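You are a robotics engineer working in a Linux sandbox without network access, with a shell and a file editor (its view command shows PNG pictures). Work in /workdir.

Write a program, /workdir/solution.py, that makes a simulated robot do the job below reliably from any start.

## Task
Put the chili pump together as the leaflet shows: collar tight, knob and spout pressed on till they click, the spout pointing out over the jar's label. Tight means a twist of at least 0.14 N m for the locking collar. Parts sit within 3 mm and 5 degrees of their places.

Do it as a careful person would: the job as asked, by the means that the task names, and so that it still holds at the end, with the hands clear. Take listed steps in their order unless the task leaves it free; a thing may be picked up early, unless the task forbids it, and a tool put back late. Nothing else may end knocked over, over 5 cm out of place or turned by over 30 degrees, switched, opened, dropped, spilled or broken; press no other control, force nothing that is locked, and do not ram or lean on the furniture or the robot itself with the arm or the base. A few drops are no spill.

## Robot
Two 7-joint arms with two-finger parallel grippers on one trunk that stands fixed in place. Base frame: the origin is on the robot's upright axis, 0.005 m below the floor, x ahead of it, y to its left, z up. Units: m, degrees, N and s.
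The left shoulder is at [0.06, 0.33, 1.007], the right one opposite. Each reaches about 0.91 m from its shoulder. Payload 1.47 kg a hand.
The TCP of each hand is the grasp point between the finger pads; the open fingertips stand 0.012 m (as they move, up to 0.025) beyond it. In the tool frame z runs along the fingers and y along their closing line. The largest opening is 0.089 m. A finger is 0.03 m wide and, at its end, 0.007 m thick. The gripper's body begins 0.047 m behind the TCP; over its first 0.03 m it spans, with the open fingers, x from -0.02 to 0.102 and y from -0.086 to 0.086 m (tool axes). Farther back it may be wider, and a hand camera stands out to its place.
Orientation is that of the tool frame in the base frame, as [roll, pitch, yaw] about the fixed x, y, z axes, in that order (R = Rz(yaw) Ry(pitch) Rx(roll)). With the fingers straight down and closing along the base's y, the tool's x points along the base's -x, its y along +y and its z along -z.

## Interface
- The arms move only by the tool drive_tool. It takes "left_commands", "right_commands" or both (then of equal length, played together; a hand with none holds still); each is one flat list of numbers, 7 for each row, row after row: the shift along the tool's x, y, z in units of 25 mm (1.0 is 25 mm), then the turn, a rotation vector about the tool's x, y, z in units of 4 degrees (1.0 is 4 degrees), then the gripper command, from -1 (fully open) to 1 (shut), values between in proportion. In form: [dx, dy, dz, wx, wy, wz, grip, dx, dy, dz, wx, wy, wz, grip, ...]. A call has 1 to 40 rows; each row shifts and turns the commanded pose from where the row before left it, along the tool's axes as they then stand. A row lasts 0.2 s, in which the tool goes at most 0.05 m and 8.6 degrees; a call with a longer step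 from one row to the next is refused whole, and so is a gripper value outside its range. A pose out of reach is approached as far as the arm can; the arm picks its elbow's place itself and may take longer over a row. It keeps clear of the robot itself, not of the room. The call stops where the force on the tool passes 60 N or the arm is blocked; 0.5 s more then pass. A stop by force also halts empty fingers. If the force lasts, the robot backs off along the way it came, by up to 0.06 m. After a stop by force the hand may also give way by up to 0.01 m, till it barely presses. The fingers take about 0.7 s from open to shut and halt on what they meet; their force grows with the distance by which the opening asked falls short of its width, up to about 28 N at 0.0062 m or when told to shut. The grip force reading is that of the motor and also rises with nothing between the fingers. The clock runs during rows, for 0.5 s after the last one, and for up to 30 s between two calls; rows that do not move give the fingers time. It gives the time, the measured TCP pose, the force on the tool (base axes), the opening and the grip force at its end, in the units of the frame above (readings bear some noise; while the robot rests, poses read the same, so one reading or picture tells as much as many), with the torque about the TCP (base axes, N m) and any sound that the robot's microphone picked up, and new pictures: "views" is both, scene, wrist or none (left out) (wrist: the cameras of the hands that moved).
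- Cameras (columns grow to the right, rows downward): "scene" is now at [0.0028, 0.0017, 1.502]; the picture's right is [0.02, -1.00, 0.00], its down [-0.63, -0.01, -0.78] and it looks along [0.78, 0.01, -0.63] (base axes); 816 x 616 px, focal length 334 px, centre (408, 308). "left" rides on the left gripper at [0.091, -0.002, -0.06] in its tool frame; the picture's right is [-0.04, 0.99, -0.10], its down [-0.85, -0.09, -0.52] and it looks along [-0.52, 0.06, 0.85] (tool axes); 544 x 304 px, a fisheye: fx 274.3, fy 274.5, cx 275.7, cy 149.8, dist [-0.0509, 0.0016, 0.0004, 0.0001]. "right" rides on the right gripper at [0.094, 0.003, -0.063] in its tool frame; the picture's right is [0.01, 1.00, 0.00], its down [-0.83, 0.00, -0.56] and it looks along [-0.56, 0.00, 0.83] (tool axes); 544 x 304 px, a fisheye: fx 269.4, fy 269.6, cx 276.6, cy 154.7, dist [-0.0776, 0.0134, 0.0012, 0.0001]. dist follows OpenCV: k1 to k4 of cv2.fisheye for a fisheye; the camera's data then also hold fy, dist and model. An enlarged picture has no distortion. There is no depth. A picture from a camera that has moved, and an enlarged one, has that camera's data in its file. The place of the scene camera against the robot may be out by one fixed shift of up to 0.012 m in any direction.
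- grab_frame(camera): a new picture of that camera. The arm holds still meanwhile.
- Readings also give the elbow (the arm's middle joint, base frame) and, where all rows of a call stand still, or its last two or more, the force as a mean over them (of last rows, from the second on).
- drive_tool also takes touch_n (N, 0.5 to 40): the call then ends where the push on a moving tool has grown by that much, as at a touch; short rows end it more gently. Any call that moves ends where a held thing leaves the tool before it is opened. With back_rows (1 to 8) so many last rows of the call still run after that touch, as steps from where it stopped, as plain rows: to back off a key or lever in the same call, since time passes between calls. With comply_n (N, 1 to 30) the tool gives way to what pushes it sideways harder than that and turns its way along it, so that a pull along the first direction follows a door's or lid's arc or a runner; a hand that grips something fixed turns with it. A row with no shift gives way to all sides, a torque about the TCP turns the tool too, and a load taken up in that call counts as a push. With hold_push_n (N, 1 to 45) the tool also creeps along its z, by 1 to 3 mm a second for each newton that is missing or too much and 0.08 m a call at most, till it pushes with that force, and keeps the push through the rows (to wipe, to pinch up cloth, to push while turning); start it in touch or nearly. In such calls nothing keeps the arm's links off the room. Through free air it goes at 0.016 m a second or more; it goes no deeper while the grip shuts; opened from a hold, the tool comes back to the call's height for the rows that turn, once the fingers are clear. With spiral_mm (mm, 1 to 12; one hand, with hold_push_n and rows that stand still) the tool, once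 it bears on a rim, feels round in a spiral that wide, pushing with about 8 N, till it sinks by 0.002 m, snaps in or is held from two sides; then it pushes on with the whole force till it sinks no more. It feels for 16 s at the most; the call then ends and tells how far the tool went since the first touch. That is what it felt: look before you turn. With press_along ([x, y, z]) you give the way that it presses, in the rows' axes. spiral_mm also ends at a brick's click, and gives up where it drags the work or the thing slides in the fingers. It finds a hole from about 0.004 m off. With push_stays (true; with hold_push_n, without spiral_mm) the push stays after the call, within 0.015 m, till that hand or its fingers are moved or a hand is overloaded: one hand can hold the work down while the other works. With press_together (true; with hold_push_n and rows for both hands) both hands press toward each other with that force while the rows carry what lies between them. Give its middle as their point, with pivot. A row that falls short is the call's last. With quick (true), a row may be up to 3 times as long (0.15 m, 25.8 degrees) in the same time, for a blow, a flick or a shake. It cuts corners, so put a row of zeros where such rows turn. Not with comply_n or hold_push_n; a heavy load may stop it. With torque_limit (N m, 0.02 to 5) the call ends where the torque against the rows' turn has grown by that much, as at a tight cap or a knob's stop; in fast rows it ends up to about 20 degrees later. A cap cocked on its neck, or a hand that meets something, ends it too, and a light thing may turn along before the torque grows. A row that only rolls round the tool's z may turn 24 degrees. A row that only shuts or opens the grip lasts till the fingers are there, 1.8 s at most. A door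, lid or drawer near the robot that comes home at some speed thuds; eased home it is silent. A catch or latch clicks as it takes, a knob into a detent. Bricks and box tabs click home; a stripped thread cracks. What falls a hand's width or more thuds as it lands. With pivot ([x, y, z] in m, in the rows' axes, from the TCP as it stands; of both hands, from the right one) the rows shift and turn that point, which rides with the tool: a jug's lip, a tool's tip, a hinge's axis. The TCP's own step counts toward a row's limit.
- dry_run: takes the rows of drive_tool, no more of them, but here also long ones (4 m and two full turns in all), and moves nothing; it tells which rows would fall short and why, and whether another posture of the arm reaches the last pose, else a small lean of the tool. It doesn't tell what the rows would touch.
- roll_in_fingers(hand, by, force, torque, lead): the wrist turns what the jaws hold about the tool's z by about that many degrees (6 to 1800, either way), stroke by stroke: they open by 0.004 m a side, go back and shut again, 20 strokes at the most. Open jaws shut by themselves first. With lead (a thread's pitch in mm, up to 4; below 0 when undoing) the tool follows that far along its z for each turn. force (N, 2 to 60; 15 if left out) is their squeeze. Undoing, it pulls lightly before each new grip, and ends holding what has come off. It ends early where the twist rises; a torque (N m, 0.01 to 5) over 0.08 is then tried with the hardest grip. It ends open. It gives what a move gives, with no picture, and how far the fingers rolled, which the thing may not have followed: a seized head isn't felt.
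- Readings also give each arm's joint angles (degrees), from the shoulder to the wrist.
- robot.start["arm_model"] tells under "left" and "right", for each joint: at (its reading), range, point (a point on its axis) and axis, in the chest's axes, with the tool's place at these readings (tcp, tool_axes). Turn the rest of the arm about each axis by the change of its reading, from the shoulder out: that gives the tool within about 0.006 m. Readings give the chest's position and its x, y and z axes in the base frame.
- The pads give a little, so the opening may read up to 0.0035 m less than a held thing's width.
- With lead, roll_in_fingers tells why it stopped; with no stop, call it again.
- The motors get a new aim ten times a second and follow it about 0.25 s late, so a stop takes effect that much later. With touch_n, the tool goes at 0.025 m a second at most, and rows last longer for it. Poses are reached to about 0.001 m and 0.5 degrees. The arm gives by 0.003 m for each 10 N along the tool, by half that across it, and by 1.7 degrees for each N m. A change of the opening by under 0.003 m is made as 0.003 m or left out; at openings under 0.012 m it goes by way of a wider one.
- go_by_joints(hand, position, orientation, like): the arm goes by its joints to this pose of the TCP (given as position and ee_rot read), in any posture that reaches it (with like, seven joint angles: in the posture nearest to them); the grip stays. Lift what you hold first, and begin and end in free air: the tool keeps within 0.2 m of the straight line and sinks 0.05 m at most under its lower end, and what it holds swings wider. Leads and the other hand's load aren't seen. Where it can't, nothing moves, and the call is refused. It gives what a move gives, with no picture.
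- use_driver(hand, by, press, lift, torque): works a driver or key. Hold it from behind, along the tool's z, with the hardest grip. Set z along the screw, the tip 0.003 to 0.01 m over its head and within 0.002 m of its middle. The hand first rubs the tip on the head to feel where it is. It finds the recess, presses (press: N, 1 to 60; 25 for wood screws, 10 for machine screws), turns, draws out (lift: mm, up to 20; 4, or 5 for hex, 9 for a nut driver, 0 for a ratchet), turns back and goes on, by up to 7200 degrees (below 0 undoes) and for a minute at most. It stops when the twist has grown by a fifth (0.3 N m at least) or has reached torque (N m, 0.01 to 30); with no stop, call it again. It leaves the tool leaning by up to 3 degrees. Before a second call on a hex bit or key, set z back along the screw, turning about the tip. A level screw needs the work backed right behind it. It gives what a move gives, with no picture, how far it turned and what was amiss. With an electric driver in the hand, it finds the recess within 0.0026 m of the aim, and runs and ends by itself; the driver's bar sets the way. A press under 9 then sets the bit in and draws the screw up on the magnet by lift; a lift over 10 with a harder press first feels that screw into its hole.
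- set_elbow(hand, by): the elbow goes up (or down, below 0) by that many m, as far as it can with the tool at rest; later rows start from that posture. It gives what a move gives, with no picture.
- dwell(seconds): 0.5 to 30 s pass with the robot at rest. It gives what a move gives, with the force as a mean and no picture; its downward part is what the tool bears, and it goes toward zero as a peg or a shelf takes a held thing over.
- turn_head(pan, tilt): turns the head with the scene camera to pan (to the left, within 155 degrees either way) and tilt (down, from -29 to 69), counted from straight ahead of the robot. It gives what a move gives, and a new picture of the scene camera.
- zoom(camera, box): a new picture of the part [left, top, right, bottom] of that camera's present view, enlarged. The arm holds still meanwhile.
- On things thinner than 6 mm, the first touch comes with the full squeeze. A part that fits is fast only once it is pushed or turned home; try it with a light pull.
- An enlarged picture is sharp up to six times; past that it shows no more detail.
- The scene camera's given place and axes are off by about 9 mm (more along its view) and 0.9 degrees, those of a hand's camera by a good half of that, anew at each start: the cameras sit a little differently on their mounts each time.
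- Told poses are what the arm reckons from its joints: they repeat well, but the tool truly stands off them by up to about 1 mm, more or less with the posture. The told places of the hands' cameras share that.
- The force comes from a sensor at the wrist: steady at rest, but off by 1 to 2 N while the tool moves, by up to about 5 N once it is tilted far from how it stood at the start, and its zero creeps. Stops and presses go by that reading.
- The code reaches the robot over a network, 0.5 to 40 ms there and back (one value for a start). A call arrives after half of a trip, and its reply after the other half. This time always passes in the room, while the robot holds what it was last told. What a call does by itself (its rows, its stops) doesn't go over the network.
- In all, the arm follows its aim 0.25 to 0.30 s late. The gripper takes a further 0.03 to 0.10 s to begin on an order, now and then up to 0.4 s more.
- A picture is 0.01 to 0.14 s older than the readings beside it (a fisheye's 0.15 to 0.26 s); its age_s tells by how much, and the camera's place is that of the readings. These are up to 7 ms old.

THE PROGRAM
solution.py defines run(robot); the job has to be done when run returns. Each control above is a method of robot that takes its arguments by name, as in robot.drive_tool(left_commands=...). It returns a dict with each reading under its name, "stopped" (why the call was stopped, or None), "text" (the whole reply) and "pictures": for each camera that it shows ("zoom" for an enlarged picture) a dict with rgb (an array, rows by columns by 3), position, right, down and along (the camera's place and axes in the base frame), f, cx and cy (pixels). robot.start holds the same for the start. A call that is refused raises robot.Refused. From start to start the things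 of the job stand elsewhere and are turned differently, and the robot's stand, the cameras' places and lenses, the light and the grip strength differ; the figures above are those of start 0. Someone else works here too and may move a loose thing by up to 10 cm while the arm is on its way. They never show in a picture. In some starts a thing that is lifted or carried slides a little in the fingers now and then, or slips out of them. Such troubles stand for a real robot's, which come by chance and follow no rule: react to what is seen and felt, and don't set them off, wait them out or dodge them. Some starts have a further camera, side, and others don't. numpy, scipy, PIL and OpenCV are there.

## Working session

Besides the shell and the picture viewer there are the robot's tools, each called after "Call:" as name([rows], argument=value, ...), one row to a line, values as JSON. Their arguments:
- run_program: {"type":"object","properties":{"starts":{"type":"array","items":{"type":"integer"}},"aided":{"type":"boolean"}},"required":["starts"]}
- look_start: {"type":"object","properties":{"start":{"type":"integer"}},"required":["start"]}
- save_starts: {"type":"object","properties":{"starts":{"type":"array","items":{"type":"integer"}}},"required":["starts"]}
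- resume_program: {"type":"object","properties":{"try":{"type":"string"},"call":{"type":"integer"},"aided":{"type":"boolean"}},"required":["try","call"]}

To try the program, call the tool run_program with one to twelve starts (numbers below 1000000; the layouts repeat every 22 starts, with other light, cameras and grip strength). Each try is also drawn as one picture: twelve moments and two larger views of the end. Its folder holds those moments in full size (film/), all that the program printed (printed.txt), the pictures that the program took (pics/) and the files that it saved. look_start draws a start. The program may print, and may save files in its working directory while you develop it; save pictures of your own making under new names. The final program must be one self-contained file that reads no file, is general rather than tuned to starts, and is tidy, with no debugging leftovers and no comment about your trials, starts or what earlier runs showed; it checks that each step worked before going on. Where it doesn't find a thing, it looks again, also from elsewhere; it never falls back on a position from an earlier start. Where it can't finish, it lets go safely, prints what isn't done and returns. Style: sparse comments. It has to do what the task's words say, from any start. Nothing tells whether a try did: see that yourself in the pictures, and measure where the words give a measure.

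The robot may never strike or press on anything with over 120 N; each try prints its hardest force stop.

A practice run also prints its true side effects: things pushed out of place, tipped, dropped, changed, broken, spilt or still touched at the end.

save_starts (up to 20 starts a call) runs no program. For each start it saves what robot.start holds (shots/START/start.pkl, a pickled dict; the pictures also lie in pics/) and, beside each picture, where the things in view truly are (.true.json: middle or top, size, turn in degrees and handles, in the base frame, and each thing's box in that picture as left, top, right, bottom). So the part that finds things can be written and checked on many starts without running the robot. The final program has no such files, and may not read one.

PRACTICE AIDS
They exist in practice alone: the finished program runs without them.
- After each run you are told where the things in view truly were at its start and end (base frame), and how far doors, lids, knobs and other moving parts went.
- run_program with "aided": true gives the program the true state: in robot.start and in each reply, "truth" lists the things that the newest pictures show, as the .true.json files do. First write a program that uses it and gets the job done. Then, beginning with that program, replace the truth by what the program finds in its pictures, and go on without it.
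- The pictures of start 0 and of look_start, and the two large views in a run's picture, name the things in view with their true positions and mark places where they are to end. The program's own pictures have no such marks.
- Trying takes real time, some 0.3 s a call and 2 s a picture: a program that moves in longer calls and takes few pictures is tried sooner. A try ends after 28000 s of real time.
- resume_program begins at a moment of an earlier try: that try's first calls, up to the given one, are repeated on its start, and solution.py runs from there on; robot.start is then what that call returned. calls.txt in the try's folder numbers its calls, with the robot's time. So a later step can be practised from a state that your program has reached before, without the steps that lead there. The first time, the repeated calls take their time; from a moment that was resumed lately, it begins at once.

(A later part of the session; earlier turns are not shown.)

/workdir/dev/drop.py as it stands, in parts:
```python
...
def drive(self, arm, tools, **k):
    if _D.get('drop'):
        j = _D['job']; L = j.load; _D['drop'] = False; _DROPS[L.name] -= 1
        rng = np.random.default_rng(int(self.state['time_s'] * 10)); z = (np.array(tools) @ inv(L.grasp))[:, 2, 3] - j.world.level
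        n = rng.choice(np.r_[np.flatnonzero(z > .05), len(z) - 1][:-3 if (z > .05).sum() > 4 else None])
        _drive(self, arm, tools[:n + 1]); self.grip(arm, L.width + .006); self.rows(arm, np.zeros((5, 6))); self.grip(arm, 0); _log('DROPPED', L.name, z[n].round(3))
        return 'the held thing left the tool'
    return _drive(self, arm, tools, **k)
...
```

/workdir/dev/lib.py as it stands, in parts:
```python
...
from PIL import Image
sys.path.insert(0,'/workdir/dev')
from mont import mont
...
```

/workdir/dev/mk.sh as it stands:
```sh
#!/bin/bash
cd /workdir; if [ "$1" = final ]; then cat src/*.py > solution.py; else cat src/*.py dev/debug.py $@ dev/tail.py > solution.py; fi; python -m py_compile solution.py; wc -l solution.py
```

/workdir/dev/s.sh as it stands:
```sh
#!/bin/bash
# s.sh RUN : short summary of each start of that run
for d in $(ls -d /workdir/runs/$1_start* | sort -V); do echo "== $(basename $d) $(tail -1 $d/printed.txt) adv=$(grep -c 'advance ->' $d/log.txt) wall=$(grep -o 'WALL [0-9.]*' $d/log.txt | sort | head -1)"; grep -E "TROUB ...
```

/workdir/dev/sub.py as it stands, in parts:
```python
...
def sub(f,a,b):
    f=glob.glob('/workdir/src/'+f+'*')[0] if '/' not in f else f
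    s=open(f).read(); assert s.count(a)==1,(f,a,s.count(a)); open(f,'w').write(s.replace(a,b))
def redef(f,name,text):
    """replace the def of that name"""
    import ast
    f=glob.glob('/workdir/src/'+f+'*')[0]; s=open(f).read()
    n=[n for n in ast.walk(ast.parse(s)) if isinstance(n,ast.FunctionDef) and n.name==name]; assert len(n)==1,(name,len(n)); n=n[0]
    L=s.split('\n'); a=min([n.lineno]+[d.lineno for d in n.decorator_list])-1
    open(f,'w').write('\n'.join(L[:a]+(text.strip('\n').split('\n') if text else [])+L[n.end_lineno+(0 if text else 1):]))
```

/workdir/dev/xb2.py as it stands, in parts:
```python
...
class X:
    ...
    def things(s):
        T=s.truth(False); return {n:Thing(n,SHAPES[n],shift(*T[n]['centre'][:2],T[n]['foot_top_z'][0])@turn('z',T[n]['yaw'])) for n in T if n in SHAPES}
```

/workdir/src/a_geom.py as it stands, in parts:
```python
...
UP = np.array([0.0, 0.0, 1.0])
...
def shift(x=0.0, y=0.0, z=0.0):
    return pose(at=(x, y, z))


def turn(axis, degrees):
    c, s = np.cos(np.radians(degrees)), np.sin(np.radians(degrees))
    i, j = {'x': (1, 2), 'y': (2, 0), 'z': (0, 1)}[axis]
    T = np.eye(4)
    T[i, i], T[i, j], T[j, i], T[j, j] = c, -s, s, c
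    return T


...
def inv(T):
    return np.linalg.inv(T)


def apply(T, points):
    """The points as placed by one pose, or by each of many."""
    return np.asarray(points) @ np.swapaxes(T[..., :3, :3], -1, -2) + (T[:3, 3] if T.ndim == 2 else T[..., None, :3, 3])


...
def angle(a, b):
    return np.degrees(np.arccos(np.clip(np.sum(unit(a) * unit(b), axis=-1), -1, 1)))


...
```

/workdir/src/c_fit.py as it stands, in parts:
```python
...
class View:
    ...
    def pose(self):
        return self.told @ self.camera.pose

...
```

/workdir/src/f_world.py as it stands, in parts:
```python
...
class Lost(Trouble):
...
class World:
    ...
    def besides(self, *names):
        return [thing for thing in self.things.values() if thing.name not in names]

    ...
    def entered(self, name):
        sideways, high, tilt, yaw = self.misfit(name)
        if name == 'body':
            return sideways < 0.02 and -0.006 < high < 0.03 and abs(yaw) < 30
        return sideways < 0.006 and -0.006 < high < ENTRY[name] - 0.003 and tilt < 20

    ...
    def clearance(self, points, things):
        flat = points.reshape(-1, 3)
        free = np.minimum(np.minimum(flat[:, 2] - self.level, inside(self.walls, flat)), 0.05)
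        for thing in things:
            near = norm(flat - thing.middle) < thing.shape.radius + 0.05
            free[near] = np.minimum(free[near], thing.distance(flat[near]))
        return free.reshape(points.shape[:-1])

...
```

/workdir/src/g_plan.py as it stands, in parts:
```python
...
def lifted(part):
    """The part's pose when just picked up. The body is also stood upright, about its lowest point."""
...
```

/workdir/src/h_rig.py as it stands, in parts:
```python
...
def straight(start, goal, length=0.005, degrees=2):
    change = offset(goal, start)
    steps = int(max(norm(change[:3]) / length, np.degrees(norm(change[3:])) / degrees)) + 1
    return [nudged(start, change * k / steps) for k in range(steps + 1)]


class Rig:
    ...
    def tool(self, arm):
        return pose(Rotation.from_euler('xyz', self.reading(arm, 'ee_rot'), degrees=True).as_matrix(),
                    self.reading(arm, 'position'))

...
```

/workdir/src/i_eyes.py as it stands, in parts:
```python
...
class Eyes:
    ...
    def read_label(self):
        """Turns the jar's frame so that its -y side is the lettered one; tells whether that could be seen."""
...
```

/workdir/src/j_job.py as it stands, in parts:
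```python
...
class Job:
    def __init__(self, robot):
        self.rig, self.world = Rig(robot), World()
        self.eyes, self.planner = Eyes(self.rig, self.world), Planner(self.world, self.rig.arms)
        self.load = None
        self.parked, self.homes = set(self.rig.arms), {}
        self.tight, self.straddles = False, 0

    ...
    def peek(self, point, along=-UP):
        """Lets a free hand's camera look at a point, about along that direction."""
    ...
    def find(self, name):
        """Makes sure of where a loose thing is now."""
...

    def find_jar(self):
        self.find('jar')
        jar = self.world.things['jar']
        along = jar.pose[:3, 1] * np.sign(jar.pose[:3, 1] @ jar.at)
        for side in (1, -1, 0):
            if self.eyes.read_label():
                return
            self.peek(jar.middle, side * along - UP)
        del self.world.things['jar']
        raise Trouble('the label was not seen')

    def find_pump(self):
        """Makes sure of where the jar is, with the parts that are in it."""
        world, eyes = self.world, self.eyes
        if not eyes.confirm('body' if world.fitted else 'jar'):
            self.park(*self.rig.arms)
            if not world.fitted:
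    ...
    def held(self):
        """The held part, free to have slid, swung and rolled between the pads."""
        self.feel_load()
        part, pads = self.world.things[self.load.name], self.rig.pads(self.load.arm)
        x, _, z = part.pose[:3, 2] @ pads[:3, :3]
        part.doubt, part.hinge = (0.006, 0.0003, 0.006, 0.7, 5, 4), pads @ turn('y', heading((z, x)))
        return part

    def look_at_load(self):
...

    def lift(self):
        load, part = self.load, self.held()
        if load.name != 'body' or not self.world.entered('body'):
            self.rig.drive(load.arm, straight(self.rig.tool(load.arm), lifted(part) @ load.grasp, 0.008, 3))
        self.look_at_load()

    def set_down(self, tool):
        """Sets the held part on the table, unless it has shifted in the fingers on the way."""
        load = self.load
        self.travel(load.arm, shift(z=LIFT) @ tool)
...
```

View /workdir/runs/044_start124/d031_jar.jpg

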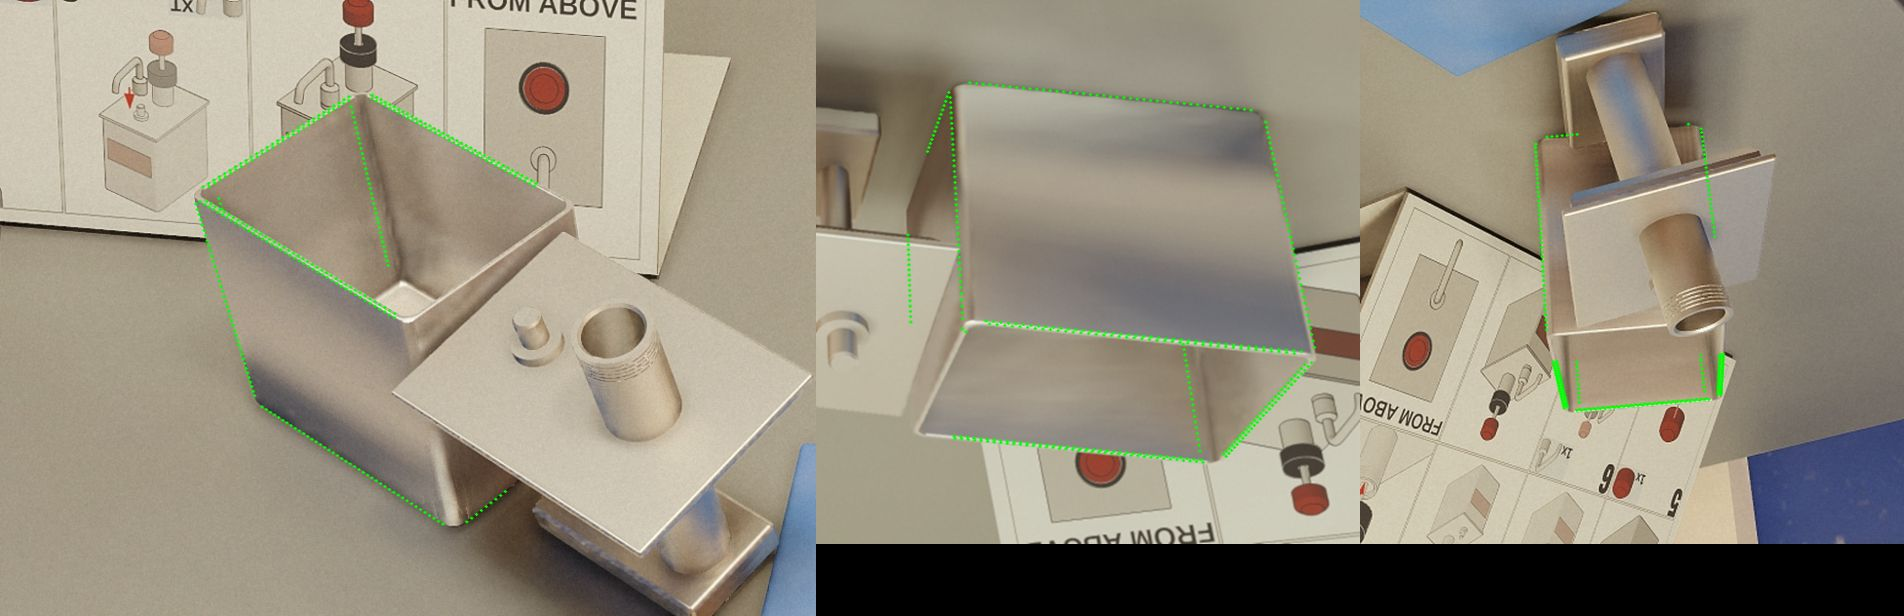

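```bash
cd /workdir; cat dev/sub.py; cat > /tmp/e.py <<'EOF'
import sys; sys.path.insert(0,'/workdir/dev')
from sub import *
redef('j','find_jar','''    def find_jar(self):
        last = self.world.things.get('jar')
        self.find('jar')
        jar = self.world.things['jar']
        along = jar.pose[:3, 1] * np.sign(jar.pose[:3, 1] @ jar.at)
        if last and jar.pose[:3, 1] @ last.pose[:3, 1] < 0:
            jar.pose = jar.pose @ turn('z', 180)
        self.labelled = self.labelled and bool(last) and angle(jar.pose[:3, 1], last.pose[:3, 1]) < 45
        for side in (1, -1, 0):
            if self.eyes.read_label() or self.labelled:
                self.labelled = True
                return
            self.peek(jar.middle, side * along - UP)
        del self.world.things['jar']
        raise Lost('the label was not seen')
''')
sub('j',"self.tight, self.straddles = False, 0","self.labelled, self.tight, self.straddles = False, False, 0")
redef('j','lift','''    def lift(self):
        world, load, part = self.world, self.load, self.held()
        if load.name != 'body' or not world.entered('body'):
            start, goal = self.rig.tool(load.arm), lifted(part) @ load.grasp
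            goals = np.array([shift(*share * (start - goal)[:2, 3]) @ goal for share in np.linspace(0, 0.8, 5)])
            free = world.clearance(apply(goals @ inv(load.grasp), part.shape.points), world.besides(load.name)).min(1)
            self.rig.drive(load.arm, straight(start, goals[np.minimum(free, 0.012).round(3).argmax()], 0.008, 3))
        self.look_at_load()
''')
EOF
python /tmp/e.py; grep -n "find_jar" src/*.py; cat src/e_arm.py | head -130
```

```text
import glob
def sub(f,a,b):
    f=glob.glob('/workdir/src/'+f+'*')[0] if '/' not in f else f
    s=open(f).read(); assert s.count(a)==1,(f,a,s.count(a)); open(f,'w').write(s.replace(a,b))
def redef(f,name,text):
    """replace the def of that name"""
    import ast
    f=glob.glob('/workdir/src/'+f+'*')[0]; s=open(f).read()
    n=[n for n in ast.walk(ast.parse(s)) if isinstance(n,ast.FunctionDef) and n.name==name]; assert len(n)==1,(name,len(n)); n=n[0]
    L=s.split('\n'); a=min([n.lineno]+[d.lineno for d in n.decorator_list])-1
    open(f,'w').write('\n'.join(L[:a]+(text.strip('\n').split('\n') if text else [])+L[n.end_lineno+(0 if text else 1):]))
src/j_job.py:170:    def find_jar(self):
src/j_job.py:192:                self.find_jar()
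src/j_job.py:566:        self.find_jar()


# ---------------------------------------------------------------- arms

OPEN = 0.089
ARM_RADIUS = 0.09
REST = np.array([0.28, 0, 0.14])  # where an idle hand waits, from its shoulder
DOWN = turn('x', 180)


class Gripper:
    """The gripper at one opening. Its housing is to keep more distance from things than its fingers."""

    def __init__(self, width):
        self.shape, half, tip = Shape(1), width / 2, fingertip(width)
        for s in (-1, 1):
            self.shape.block((-0.015, 0.015), (s * half, s * (half + 0.007)), (tip - 0.045, tip))
            self.shape.block((-0.009, 0.009), (s * half, s * (half + 0.014)), (tip - 0.045, tip - 0.009))
        fingers = self.shape.skin(0.0076)
        for s in (-1, 1):
            self.shape.block((-0.017, 0.017), (s * (half + 0.004), s * (half + 0.028)), (-0.05, tip - 0.042))
        self.shape.block((-0.012, 0.012), (-half - 0.042, half + 0.042), (-0.085, -0.045))
        self.shape.block((-0.024, 0.024), (-0.055, 0.055), (-0.08, -0.047))
        self.shape.block((-0.06, 0.038), (-0.052, 0.052), (-0.15, -0.078))
        self.shape.rod((0, 0, -0.15), (0, 0, -0.29), 0.046, False)
        self.screen = copy.copy(self.shape)
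        self.shape.block((0.078, 0.114), (-0.022, 0.022), (-0.088, -0.048))
        self.shape.rod((0.095, 0, -0.085), (0.04, 0, -0.135), 0.015, False)
        housing = self.shape.skin(0.022)
        self.points = np.vstack([fingers, housing[housing[:, 2] < tip - 0.0455]])
        self.corners = self.shape.skin(0.15)


@functools.lru_cache(None)
def gripper(millimetres):
    return Gripper(millimetres / 1000)


class Arm:
    """What an arm can reach with its elbow up, reckoned from the robot's own model of it."""

    def __init__(self, name, start):
        model = start['arm_model'][name]
        chest = pose(np.transpose(start['chest axes']), start['chest position'])
        points, axes = np.array(model['point']), unit(model['axis'])
        along = unit(model['tcp'] - points[6])
        self.name, self.shoulder = name, apply(chest, points[1])
        self.chest, self.points, self.axes = chest, points, axes
        self.angles, self.ranges = np.array(model['at']), np.array(model['range'])
        self.twists = [shift(*p) @ np.pad(np.cross(np.eye(3), a), (0, 1)) @ shift(*-p) for p, a in zip(points, axes)]
        self.tcp = pose(np.transpose(model['tool_axes']), model['tcp'])
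        self.upper, self.fore = norm(points[3] - points[1]), norm(points[4] - points[3])
        self.length, self.crank = (model['tcp'] - points[4]) @ along, norm(np.cross(points[6] - points[4], along))
        self.kink = np.arcsin(norm(np.cross(axes[4], unit(points[4] - points[3]))))
        self.roll_sign = np.sign(axes[6] @ along)
        side = np.sign(self.shoulder[1])
        self.rest = shift(*self.shoulder + REST) @ turn('z', side * 140) @ DOWN

    def posture(self, tools):
        """For tool poses: elbow, wrist, stretch (1 is straight), and the last three joints' angles."""
        along = tools[..., :3, 2]
        hub = tools[..., :3, 3] - self.length * along - self.shoulder
        forearm = unit(hub) - 0.4 * UP
        for _ in range(4):
            outward = unit(forearm - along * (forearm * along).sum(-1, keepdims=True))
            wrist = hub - self.crank * outward
            span, line, level = norm(wrist)[..., None], unit(wrist), unit(np.cross(UP, wrist))
            rise = np.cross(line, level)
            part = np.clip((span ** 2 + self.upper ** 2 - self.fore ** 2) / (2 * span), -self.upper, self.upper)
            height = np.sqrt(self.upper ** 2 - part ** 2)
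            dip = np.arctan2(height, span - part) + self.kink
            forearm = line * np.cos(dip) - rise * np.sin(dip)
        roll = np.degrees(np.arctan2(-(tools[..., :3, 1] * outward).sum(-1), (tools[..., :3, 0] * outward).sum(-1)))
        return (self.shoulder + line * part + rise * height, self.shoulder + wrist, span[..., 0] / (self.upper + self.fore),
                angle(np.cross(forearm, along), level), angle(forearm, along), roll)

    def room(self, tools):
        """How far the back of the hand keeps from the arm's own foot."""
        hub = tools[..., :3, 3] - self.length * tools[..., :3, 2] - self.shoulder
        return norm(np.maximum(hub, [-np.inf, -np.inf, 0])) - 0.185

    def strain(self, tools, slack=0):
        """A cost for each tool pose, infinite where it is out of reach. Slack (0 to 1) uses up the margins."""
        _, _, stretch, twist, bend, roll = self.posture(tools)
        room = self.room(tools)
        excesses = [(stretch - 0.92) / 0.07, (0.12 - room) / 0.05, twist / 150, (twist - 125) / 25, (35 - bend) / 25,
                    (roll / 190) ** 2, angle(tools[..., :3, 2], -UP) / 55]
        fine = ((room > 0.025 * (1 - slack)) & (stretch < 0.982 + 0.012 * slack)
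                & (bend < 135 + 10 * slack) & (np.abs(roll) < 157 + 11 * slack))
        return np.where(fine, (np.maximum(excesses, 0) ** 2).sum(0), np.inf)

    def leeway(self, angles):
        """How far the joints are from the nearest end of a range."""
        return np.minimum(angles - self.ranges[:, 0], self.ranges[:, 1] - angles).min(-1)

    def chain(self, angles):
        """For rows of joint angles: the arm's spine, its Jacobian and the tool's pose."""
        frames = [np.tile(self.chest, (len(angles), 1, 1))]
        for twist, change in zip(self.twists, np.radians(angles - self.angles).T[..., None, None]):
            frames.append(frames[-1] @ (np.eye(4) + np.sin(change) * twist + (1 - np.cos(change)) * twist @ twist))
        joints = np.stack([apply(T, [point])[:, 0] for T, point in zip(frames, self.points)], 1)
        axes = np.stack([T[:, :3, :3] @ axis for T, axis in zip(frames, self.axes)], 1)
        tools, spine = frames[-1] @ self.tcp, joints[:, [1, 2, 3, 4, 4, 6]]
        spine[:, [1, 3]] += (axes * (axes * (joints[:, [3]] - joints)).sum(-1, keepdims=True))[:, [2, 4]]
        return spine, np.dstack([np.cross(axes, tools[:, None, :3, 3] - joints), axes]).transpose(0, 2, 1), tools

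    def follow(self, angles, tool):
        """The joint angles after a small move of the tool: the robot changes them as little as it can."""
        _, jacobians, tools = self.chain(angles)
        errors = np.c_[tool[:3, 3] - tools[:, :3, 3], rotvec(tool[:3, :3] @ inv(tools[:, :3, :3]))]
        return angles + np.degrees(np.linalg.pinv(jacobians, 0.003) @ errors[..., None])[..., 0]

    def swings(self, angles, count=5):
        """Joint angles with the elbow swung round step by step, to either side, while the tool stays."""
        _, jacobians, (tool,) = self.chain(angles[None])
        steps, ways = [np.array([angles, angles])], np.linalg.svd(jacobians)[2][:, -1] * [[1], [-1]]
        for _ in range(count):
            idle = np.linalg.svd(self.chain(steps[-1])[1])[2][:, -1]
            ways = idle * np.sign((idle * ways).sum(1, keepdims=True))
            steps.append(self.follow(self.follow(steps[-1] + 20 * ways, tool), tool))
        return np.array(steps)

    def links(self, angles):
        """The upper arm and the forearm at these joint angles."""
        spine, shape = self.chain(angles[None])[0][0], Shape(1)
        for a, b, radius in zip(spine, spine[1:], (0.09, 0.07, 0.07, 0.07)):
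            shape.rod(a + 0.05 * unit(a - b), b + 0.05 * unit(b - a), radius, False)
        return Thing(self.name + ' arm', shape, np.eye(4))
```

```bash
cd /workdir; dev/mk.sh; cat dev/tail.py
```

```text
2336 solution.py
_run = run
def run(robot):
    try: _run(robot)
    except Exception as e:
        _log(_tb.format_exc()); print('CRASH', repr(e)[:80])
```

Call:
run_program(starts=[128,129,130,131,132,133,134,135,136,137,138,139], aided=false)

```text
start 128: the program ran to its end; ended at 1025 s after 673 calls; force stops 0; side effects: none; picture: runs/045_start128/film.png
truly, at the start (base frame, m): pump jar middle [0.683, 0.198, 0.799], turned 87.0 degrees; pump body middle [0.698, 0.075, 0.804], turned -101.0 degrees; pump plunger middle [0.722, -0.136, 0.796], turned -22.0 degrees; locking collar middle [0.684, -0.207, 0.756], turned 106.0 degrees; plunger knob middle [0.593, -0.156, 0.758], turned 114.0 degrees; pump spout middle [0.8, -0.198, 0.745], turned 150.0 degrees; pump parts board middle [0.679, -0.112, 0.754], turned -96.0 degrees
truly, at the end (base frame, m): pump jar middle [0.689, 0.197, 0.799], turned 87.0 degrees; pump body middle [0.689, 0.196, 0.834], turned 87.0 degrees; pump plunger middle [0.664, 0.198, 0.915], turned -41.0 degrees; locking collar middle [0.664, 0.198, 0.911], turned -166.0 degrees; plunger knob middle [0.664, 0.198, 0.965], turned 110.0 degrees; pump spout middle [0.754, 0.193, 0.902], turned 87.0 degrees
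The pump is put together.

start 129: the program ran to its end; ended at 1398 s after 775 calls; force stops 0; side effects: none; picture: runs/045_start129/film.png
truly, at the start (base frame, m): pump jar middle [0.718, 0.147, 0.808], turned 26.0 degrees; pump body middle [0.625, -0.068, 0.836], turned 177.0 degrees; pump plunger middle [0.639, -0.166, 0.805], turned 109.0 degrees; locking collar middle [0.528, -0.148, 0.765], turned 165.0 degrees; plunger knob middle [0.571, -0.19, 0.767], turned -74.0 degrees; pump spout middle [0.702, -0.206, 0.754], turned 18.0 degrees; pump parts board middle [0.603, -0.132, 0.763], turned -109.0 degrees
truly, at the end (base frame, m): pump jar middle [0.729, 0.141, 0.808], turned 24.0 degrees; pump body middle [0.729, 0.141, 0.843], turned 23.0 degrees; pump plunger middle [0.72, 0.164, 0.924], turned 131.0 degrees; locking collar middle [0.719, 0.164, 0.92], turned -166.0 degrees; plunger knob middle [0.72, 0.164, 0.974], turned -34.0 degrees; pump spout middle [0.955, 0.021, 0.754], turned -51.0 degrees
Stopped: no hand can take the spout.
Not done: spout.

start 130: the program ran to its end; ended at 777 s after 558 calls; force stops 0; side effects: none; picture: runs/045_start130/film.png
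truly, at the start (base frame, m): pump jar middle [0.638, 0.058, 0.804], turned 57.0 degrees; pump body middle [0.715, -0.119, 0.833], turned 81.0 degrees; pump plunger middle [0.727, -0.225, 0.802], turned 16.0 degrees; locking collar middle [0.615, -0.201, 0.761], turned -39.0 degrees; plunger knob middle [0.582, -0.281, 0.763], turned 29.0 degrees; pump spout middle [0.759, -0.349, 0.755], turned -91.0 degrees; pump parts board middle [0.688, -0.195, 0.759], turned -102.0 degrees
truly, at the end (base frame, m): pump jar middle [0.64, 0.056, 0.804], turned 57.0 degrees; pump body middle [0.64, 0.056, 0.84], turned 56.0 degrees; pump plunger middle [0.619, 0.07, 0.921], turned 28.0 degrees; locking collar middle [0.619, 0.07, 0.916], turned -20.0 degrees; plunger knob middle [0.619, 0.07, 0.97], turned 25.0 degrees; pump spout middle [0.694, 0.02, 0.907], turned 56.0 degrees
The pump is put together.

start 131: the program ran to its end; ended at 751 s after 611 calls; force stops 0; side effects: none; picture: runs/045_start131/film.png
truly, at the start (base frame, m): pump jar middle [0.64, 0.215, 0.804], turned 158.0 degrees; pump body middle [0.632, 0.038, 0.832], turned -133.0 degrees; pump plunger middle [0.67, -0.069, 0.801], turned -78.0 degrees; locking collar middle [0.57, -0.038, 0.761], turned 44.0 degrees; plunger knob middle [0.692, -0.13, 0.763], turned 62.0 degrees; pump spout middle [0.614, -0.25, 0.75], turned 116.0 degrees; pump parts board middle [0.627, -0.045, 0.758], turned -95.0 degrees
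truly, at the end (base frame, m): pump jar middle [0.646, 0.213, 0.804], turned 158.0 degrees; pump body middle [0.645, 0.214, 0.839], turned 158.0 degrees; pump plunger middle [0.636, 0.19, 0.92], turned -73.0 degrees; locking collar middle [0.636, 0.19, 0.916], turned 74.0 degrees; plunger knob middle [0.636, 0.19, 0.97], turned 72.0 degrees; pump spout middle [0.67, 0.274, 0.907], turned 158.0 degrees
The pump is put together.

start 132: the program ran to its end; ended at 728 s after 535 calls; force stops 0; side effects: none; picture: runs/045_start132/film.png
truly, at the start (base frame, m): pump jar middle [0.643, 0.178, 0.808], turned 117.0 degrees; pump body middle [0.649, -0.017, 0.836], turned -94.0 degrees; pump plunger middle [0.686, -0.109, 0.805], turned -11.0 degrees; locking collar middle [0.55, -0.161, 0.765], turned 146.0 degrees; plunger knob middle [0.6, -0.224, 0.757], turned 2.0 degrees; pump spout middle [0.699, -0.228, 0.758], turned -83.0 degrees
truly, at the end (base frame, m): pump jar middle [0.649, 0.177, 0.808], turned 114.0 degrees; pump body middle [0.649, 0.177, 0.843], turned 114.0 degrees; pump plunger middle [0.627, 0.167, 0.924], turned -3.0 degrees; locking collar middle [0.626, 0.167, 0.92], turned 129.0 degrees; plunger knob middle [0.627, 0.167, 0.974], turned -35.0 degrees; pump spout middle [0.708, 0.204, 0.911], turned 116.0 degrees
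The pump is put together.

start 133: the program ran to its end; ended at 666 s after 535 calls; force stops 0; side effects: none; picture: runs/045_start133/film.png
truly, at the start (base frame, m): pump jar middle [0.674, 0.215, 0.797], turned 154.0 degrees; pump body middle [0.695, -0.015, 0.825], turned 93.0 degrees; pump plunger middle [0.691, -0.097, 0.794], turned 169.0 degrees; locking collar middle [0.569, -0.004, 0.754], turned 104.0 degrees; plunger knob middle [0.584, -0.14, 0.756], turned -34.0 degrees; pump spout middle [0.714, -0.252, 0.743], turned 159.0 degrees; pump parts board middle [0.643, -0.084, 0.752], turned -81.0 degrees
truly, at the end (base frame, m): pump jar middle [0.679, 0.214, 0.797], turned 153.0 degrees; pump body middle [0.679, 0.214, 0.832], turned 153.0 degrees; pump plunger middle [0.667, 0.192, 0.913], turned -177.0 degrees; locking collar middle [0.667, 0.192, 0.909], turned 72.0 degrees; plunger knob middle [0.667, 0.192, 0.963], turned 2.0 degrees; pump spout middle [0.708, 0.272, 0.9], turned 154.0 degrees
The pump is put together.

start 134: the program ran to its end; ended at 807 s after 600 calls; force stops 0; side effects: none; picture: runs/045_start134/film.png
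truly, at the start (base frame, m): pump jar middle [0.688, 0.164, 0.808], turned -40.0 degrees; pump body middle [0.66, 0.007, 0.837], turned 94.0 degrees; pump plunger middle [0.718, -0.089, 0.806], turned 130.0 degrees; locking collar middle [0.628, -0.095, 0.765], turned 15.0 degrees; plunger knob middle [0.553, -0.006, 0.757], turned 130.0 degrees; pump spout middle [0.705, -0.184, 0.764], turned -92.0 degrees; pump parts board middle [0.674, -0.068, 0.763], turned -92.0 degrees
truly, at the end (base frame, m): pump jar middle [0.688, 0.161, 0.808], turned -40.0 degrees; pump body middle [0.688, 0.161, 0.844], turned -40.0 degrees; pump plunger middle [0.703, 0.18, 0.925], turned 149.0 degrees; locking collar middle [0.703, 0.18, 0.92], turned 40.0 degrees; plunger knob middle [0.703, 0.18, 0.974], turned 120.0 degrees; pump spout middle [0.646, 0.111, 0.911], turned -41.0 degrees
The pump is put together.

start 135: the program ran to its end; ended at 733 s after 538 calls; force stops 0; side effects: none; picture: runs/045_start135/film.png
truly, at the start (base frame, m): pump jar middle [0.618, 0.017, 0.803], turned 100.0 degrees; pump body middle [0.59, -0.163, 0.831], turned 68.0 degrees; pump plunger middle [0.618, -0.277, 0.8], turned -96.0 degrees; locking collar middle [0.512, -0.245, 0.76], turned -152.0 degrees; plunger knob middle [0.482, -0.298, 0.762], turned -166.0 degrees; pump spout middle [0.595, -0.412, 0.753], turned -117.0 degrees; pump parts board middle [0.581, -0.245, 0.758], turned -108.0 degrees
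truly, at the end (base frame, m): pump jar middle [0.618, 0.017, 0.803], turned 100.0 degrees; pump body middle [0.618, 0.017, 0.838], turned 100.0 degrees; pump plunger middle [0.594, 0.012, 0.919], turned -72.0 degrees; locking collar middle [0.594, 0.013, 0.915], turned 177.0 degrees; plunger knob middle [0.594, 0.012, 0.969], turned 159.0 degrees; pump spout middle [0.682, 0.029, 0.906], turned 101.0 degrees
The pump is put together.

start 136: the program ran to its end; ended at 738 s after 532 calls; force stops 1, the hardest at 60 N; side effects: none; picture: runs/045_start136/film.png
truly, at the start (base frame, m): pump jar middle [0.715, 0.149, 0.805], turned 136.0 degrees; pump body middle [0.695, -0.054, 0.834], turned -155.0 degrees; pump plunger middle [0.744, -0.171, 0.803], turned -25.0 degrees; locking collar middle [0.687, -0.178, 0.762], turned 142.0 degrees; plunger knob middle [0.612, -0.253, 0.764], turned 85.0 degrees; pump spout middle [0.705, -0.301, 0.756], turned -146.0 degrees; pump parts board middle [0.7, -0.147, 0.76], turned -94.0 degrees
truly, at the end (base frame, m): pump jar middle [0.722, 0.14, 0.805], turned 136.0 degrees; pump body middle [0.721, 0.14, 0.841], turned 136.0 degrees; pump plunger middle [0.704, 0.122, 0.922], turned 39.0 degrees; locking collar middle [0.704, 0.122, 0.917], turned -152.0 degrees; plunger knob middle [0.704, 0.122, 0.971], turned 54.0 degrees; pump spout middle [0.766, 0.187, 0.908], turned 136.0 degrees
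The pump is put together.

start 137: the program ran to its end; ended at 665 s after 512 calls; force stops 0; side effects: none; picture: runs/045_start137/film.png
truly, at the start (base frame, m): pump jar middle [0.644, 0.246, 0.806], turned -9.0 degrees; pump body middle [0.689, 0.036, 0.835], turned -127.0 degrees; pump plunger middle [0.694, -0.081, 0.804], turned -55.0 degrees; locking collar middle [0.549, -0.021, 0.753], turned -110.0 degrees; plunger knob middle [0.595, -0.177, 0.765], turned -73.0 degrees; pump spout middle [0.719, -0.183, 0.759], turned 31.0 degrees; pump parts board middle [0.656, -0.069, 0.761], turned -120.0 degrees
truly, at the end (base frame, m): pump jar middle [0.648, 0.247, 0.806], turned -11.0 degrees; pump body middle [0.649, 0.246, 0.842], turned -11.0 degrees; pump plunger middle [0.653, 0.27, 0.923], turned -35.0 degrees; locking collar middle [0.653, 0.271, 0.919], turned -85.0 degrees; plunger knob middle [0.653, 0.27, 0.973], turned -23.0 degrees; pump spout middle [0.636, 0.183, 0.91], turned -11.0 degrees
The pump is put together.

start 138: the program ran to its end; ended at 713 s after 545 calls; force stops 0; side effects: none; picture: runs/045_start138/film.png
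truly, at the start (base frame, m): pump jar middle [0.659, 0.199, 0.801], turned -153.0 degrees; pump body middle [0.646, -0.005, 0.829], turned 105.0 degrees; pump plunger middle [0.695, -0.071, 0.798], turned 125.0 degrees; locking collar middle [0.73, -0.124, 0.758], turned 29.0 degrees; plunger knob middle [0.523, -0.188, 0.75], turned 76.0 degrees; pump spout middle [0.649, -0.154, 0.757], turned -33.0 degrees; pump parts board middle [0.65, -0.05, 0.756], turned -91.0 degrees
truly, at the end (base frame, m): pump jar middle [0.668, 0.202, 0.801], turned -154.0 degrees; pump body middle [0.668, 0.202, 0.836], turned -154.0 degrees; pump plunger middle [0.679, 0.179, 0.917], turned 133.0 degrees; locking collar middle [0.679, 0.179, 0.913], turned 14.0 degrees; plunger knob middle [0.679, 0.179, 0.967], turned 118.0 degrees; pump spout middle [0.639, 0.26, 0.904], turned -154.0 degrees
The pump is put together.

start 139: the program ran to its end; ended at 1265 s after 904 calls; force stops 0; side effects: none; picture: runs/045_start139/film.png
truly, at the start (base frame, m): pump jar middle [0.638, 0.122, 0.805], turned -135.0 degrees; pump body middle [0.616, -0.068, 0.833], turned 103.0 degrees; pump plunger middle [0.684, -0.142, 0.802], turned 7.0 degrees; locking collar middle [0.738, -0.136, 0.759], turned -7.0 degrees; plunger knob middle [0.601, -0.193, 0.764], turned -100.0 degrees; pump spout middle [0.732, -0.23, 0.753], turned -8.0 degrees
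truly, at the end (base frame, m): pump jar middle [0.638, 0.122, 0.805], turned -135.0 degrees; pump body middle [0.638, 0.121, 0.84], turned -135.0 degrees; pump plunger middle [0.656, 0.104, 0.921], turned 51.0 degrees; locking collar middle [0.656, 0.104, 0.917], turned 5.0 degrees; plunger knob middle [0.656, 0.104, 0.971], turned -9.0 degrees; pump spout middle [0.592, 0.167, 0.908], turned -134.0 degrees
The pump is put together.
```

```bash
cd /workdir; dev/s.sh 045
```

```text
== 045_start128 The pump is put together. adv=13 wall=
 231.0 NOWAY w016
 231.0 TROUBLE in travel there is no clear way
 231.0 NOWAY w016
 231.0 TROUBLE in travel there is no clear way
== 045_start129 Not done: spout. adv=12 wall=WALL 0.070
 356.9 TROUBLE in advance the grip is not as wide as the part
 607.5 TROUBLE in travel the knob is not in the fingers
 822.5 r heard: thud stopped in row 11 (right hand): the held thing left the tool
 822.5 TROUBLE in travel the spout is not in the fingers
 839.4 TROUBLE in pick no hand can take the spout
 839.4 TROUBLE in pick no hand can take the spout
== 045_start130 The pump is put together. adv=13 wall=
 301.6 TROUBLE in advance the grip is not as wide as the part
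== 045_start131 The pump is put together. adv=14 wall=WALL 0.094
 179.5 TROUBLE in travel the body is not in the fingers
 556.6 TROUBLE in look_at_load the knob is not in the fingers
== 045_start132 The pump is put together. adv=14 wall=WALL 0.091
== 045_start133 The pump is put together. adv=13 wall=WALL 0.089
 589.9 TROUBLE in look_at_load the spout is not in the fingers
== 045_start134 The pump is put together. adv=16 wall=
== 045_start135 The pump is put together. adv=14 wall=WALL 0.069
== 045_start136 The pump is put together. adv=13 wall=WALL 0.055
== 045_start137 The pump is put together. adv=13 wall=WALL 0.095
== 045_start138 The pump is put together. adv=14 wall=
== 045_start139 The pump is put together. adv=16 wall=WALL 0.090
 489.9 TROUBLE in travel the knob is not in the fingers
 526.5 TROUBLE in advance the grip is not as wide as the part
 697.5 TROUBLE in travel the spout is not in the fingers
 819.7 TROUBLE in look_at_load the spout is not in the fingers
 893.8 TROUBLE in travel the spout is not in the fingers
1037.3 l heard: thud, thud stopped in row 30 (left hand): the held thing left the tool
```

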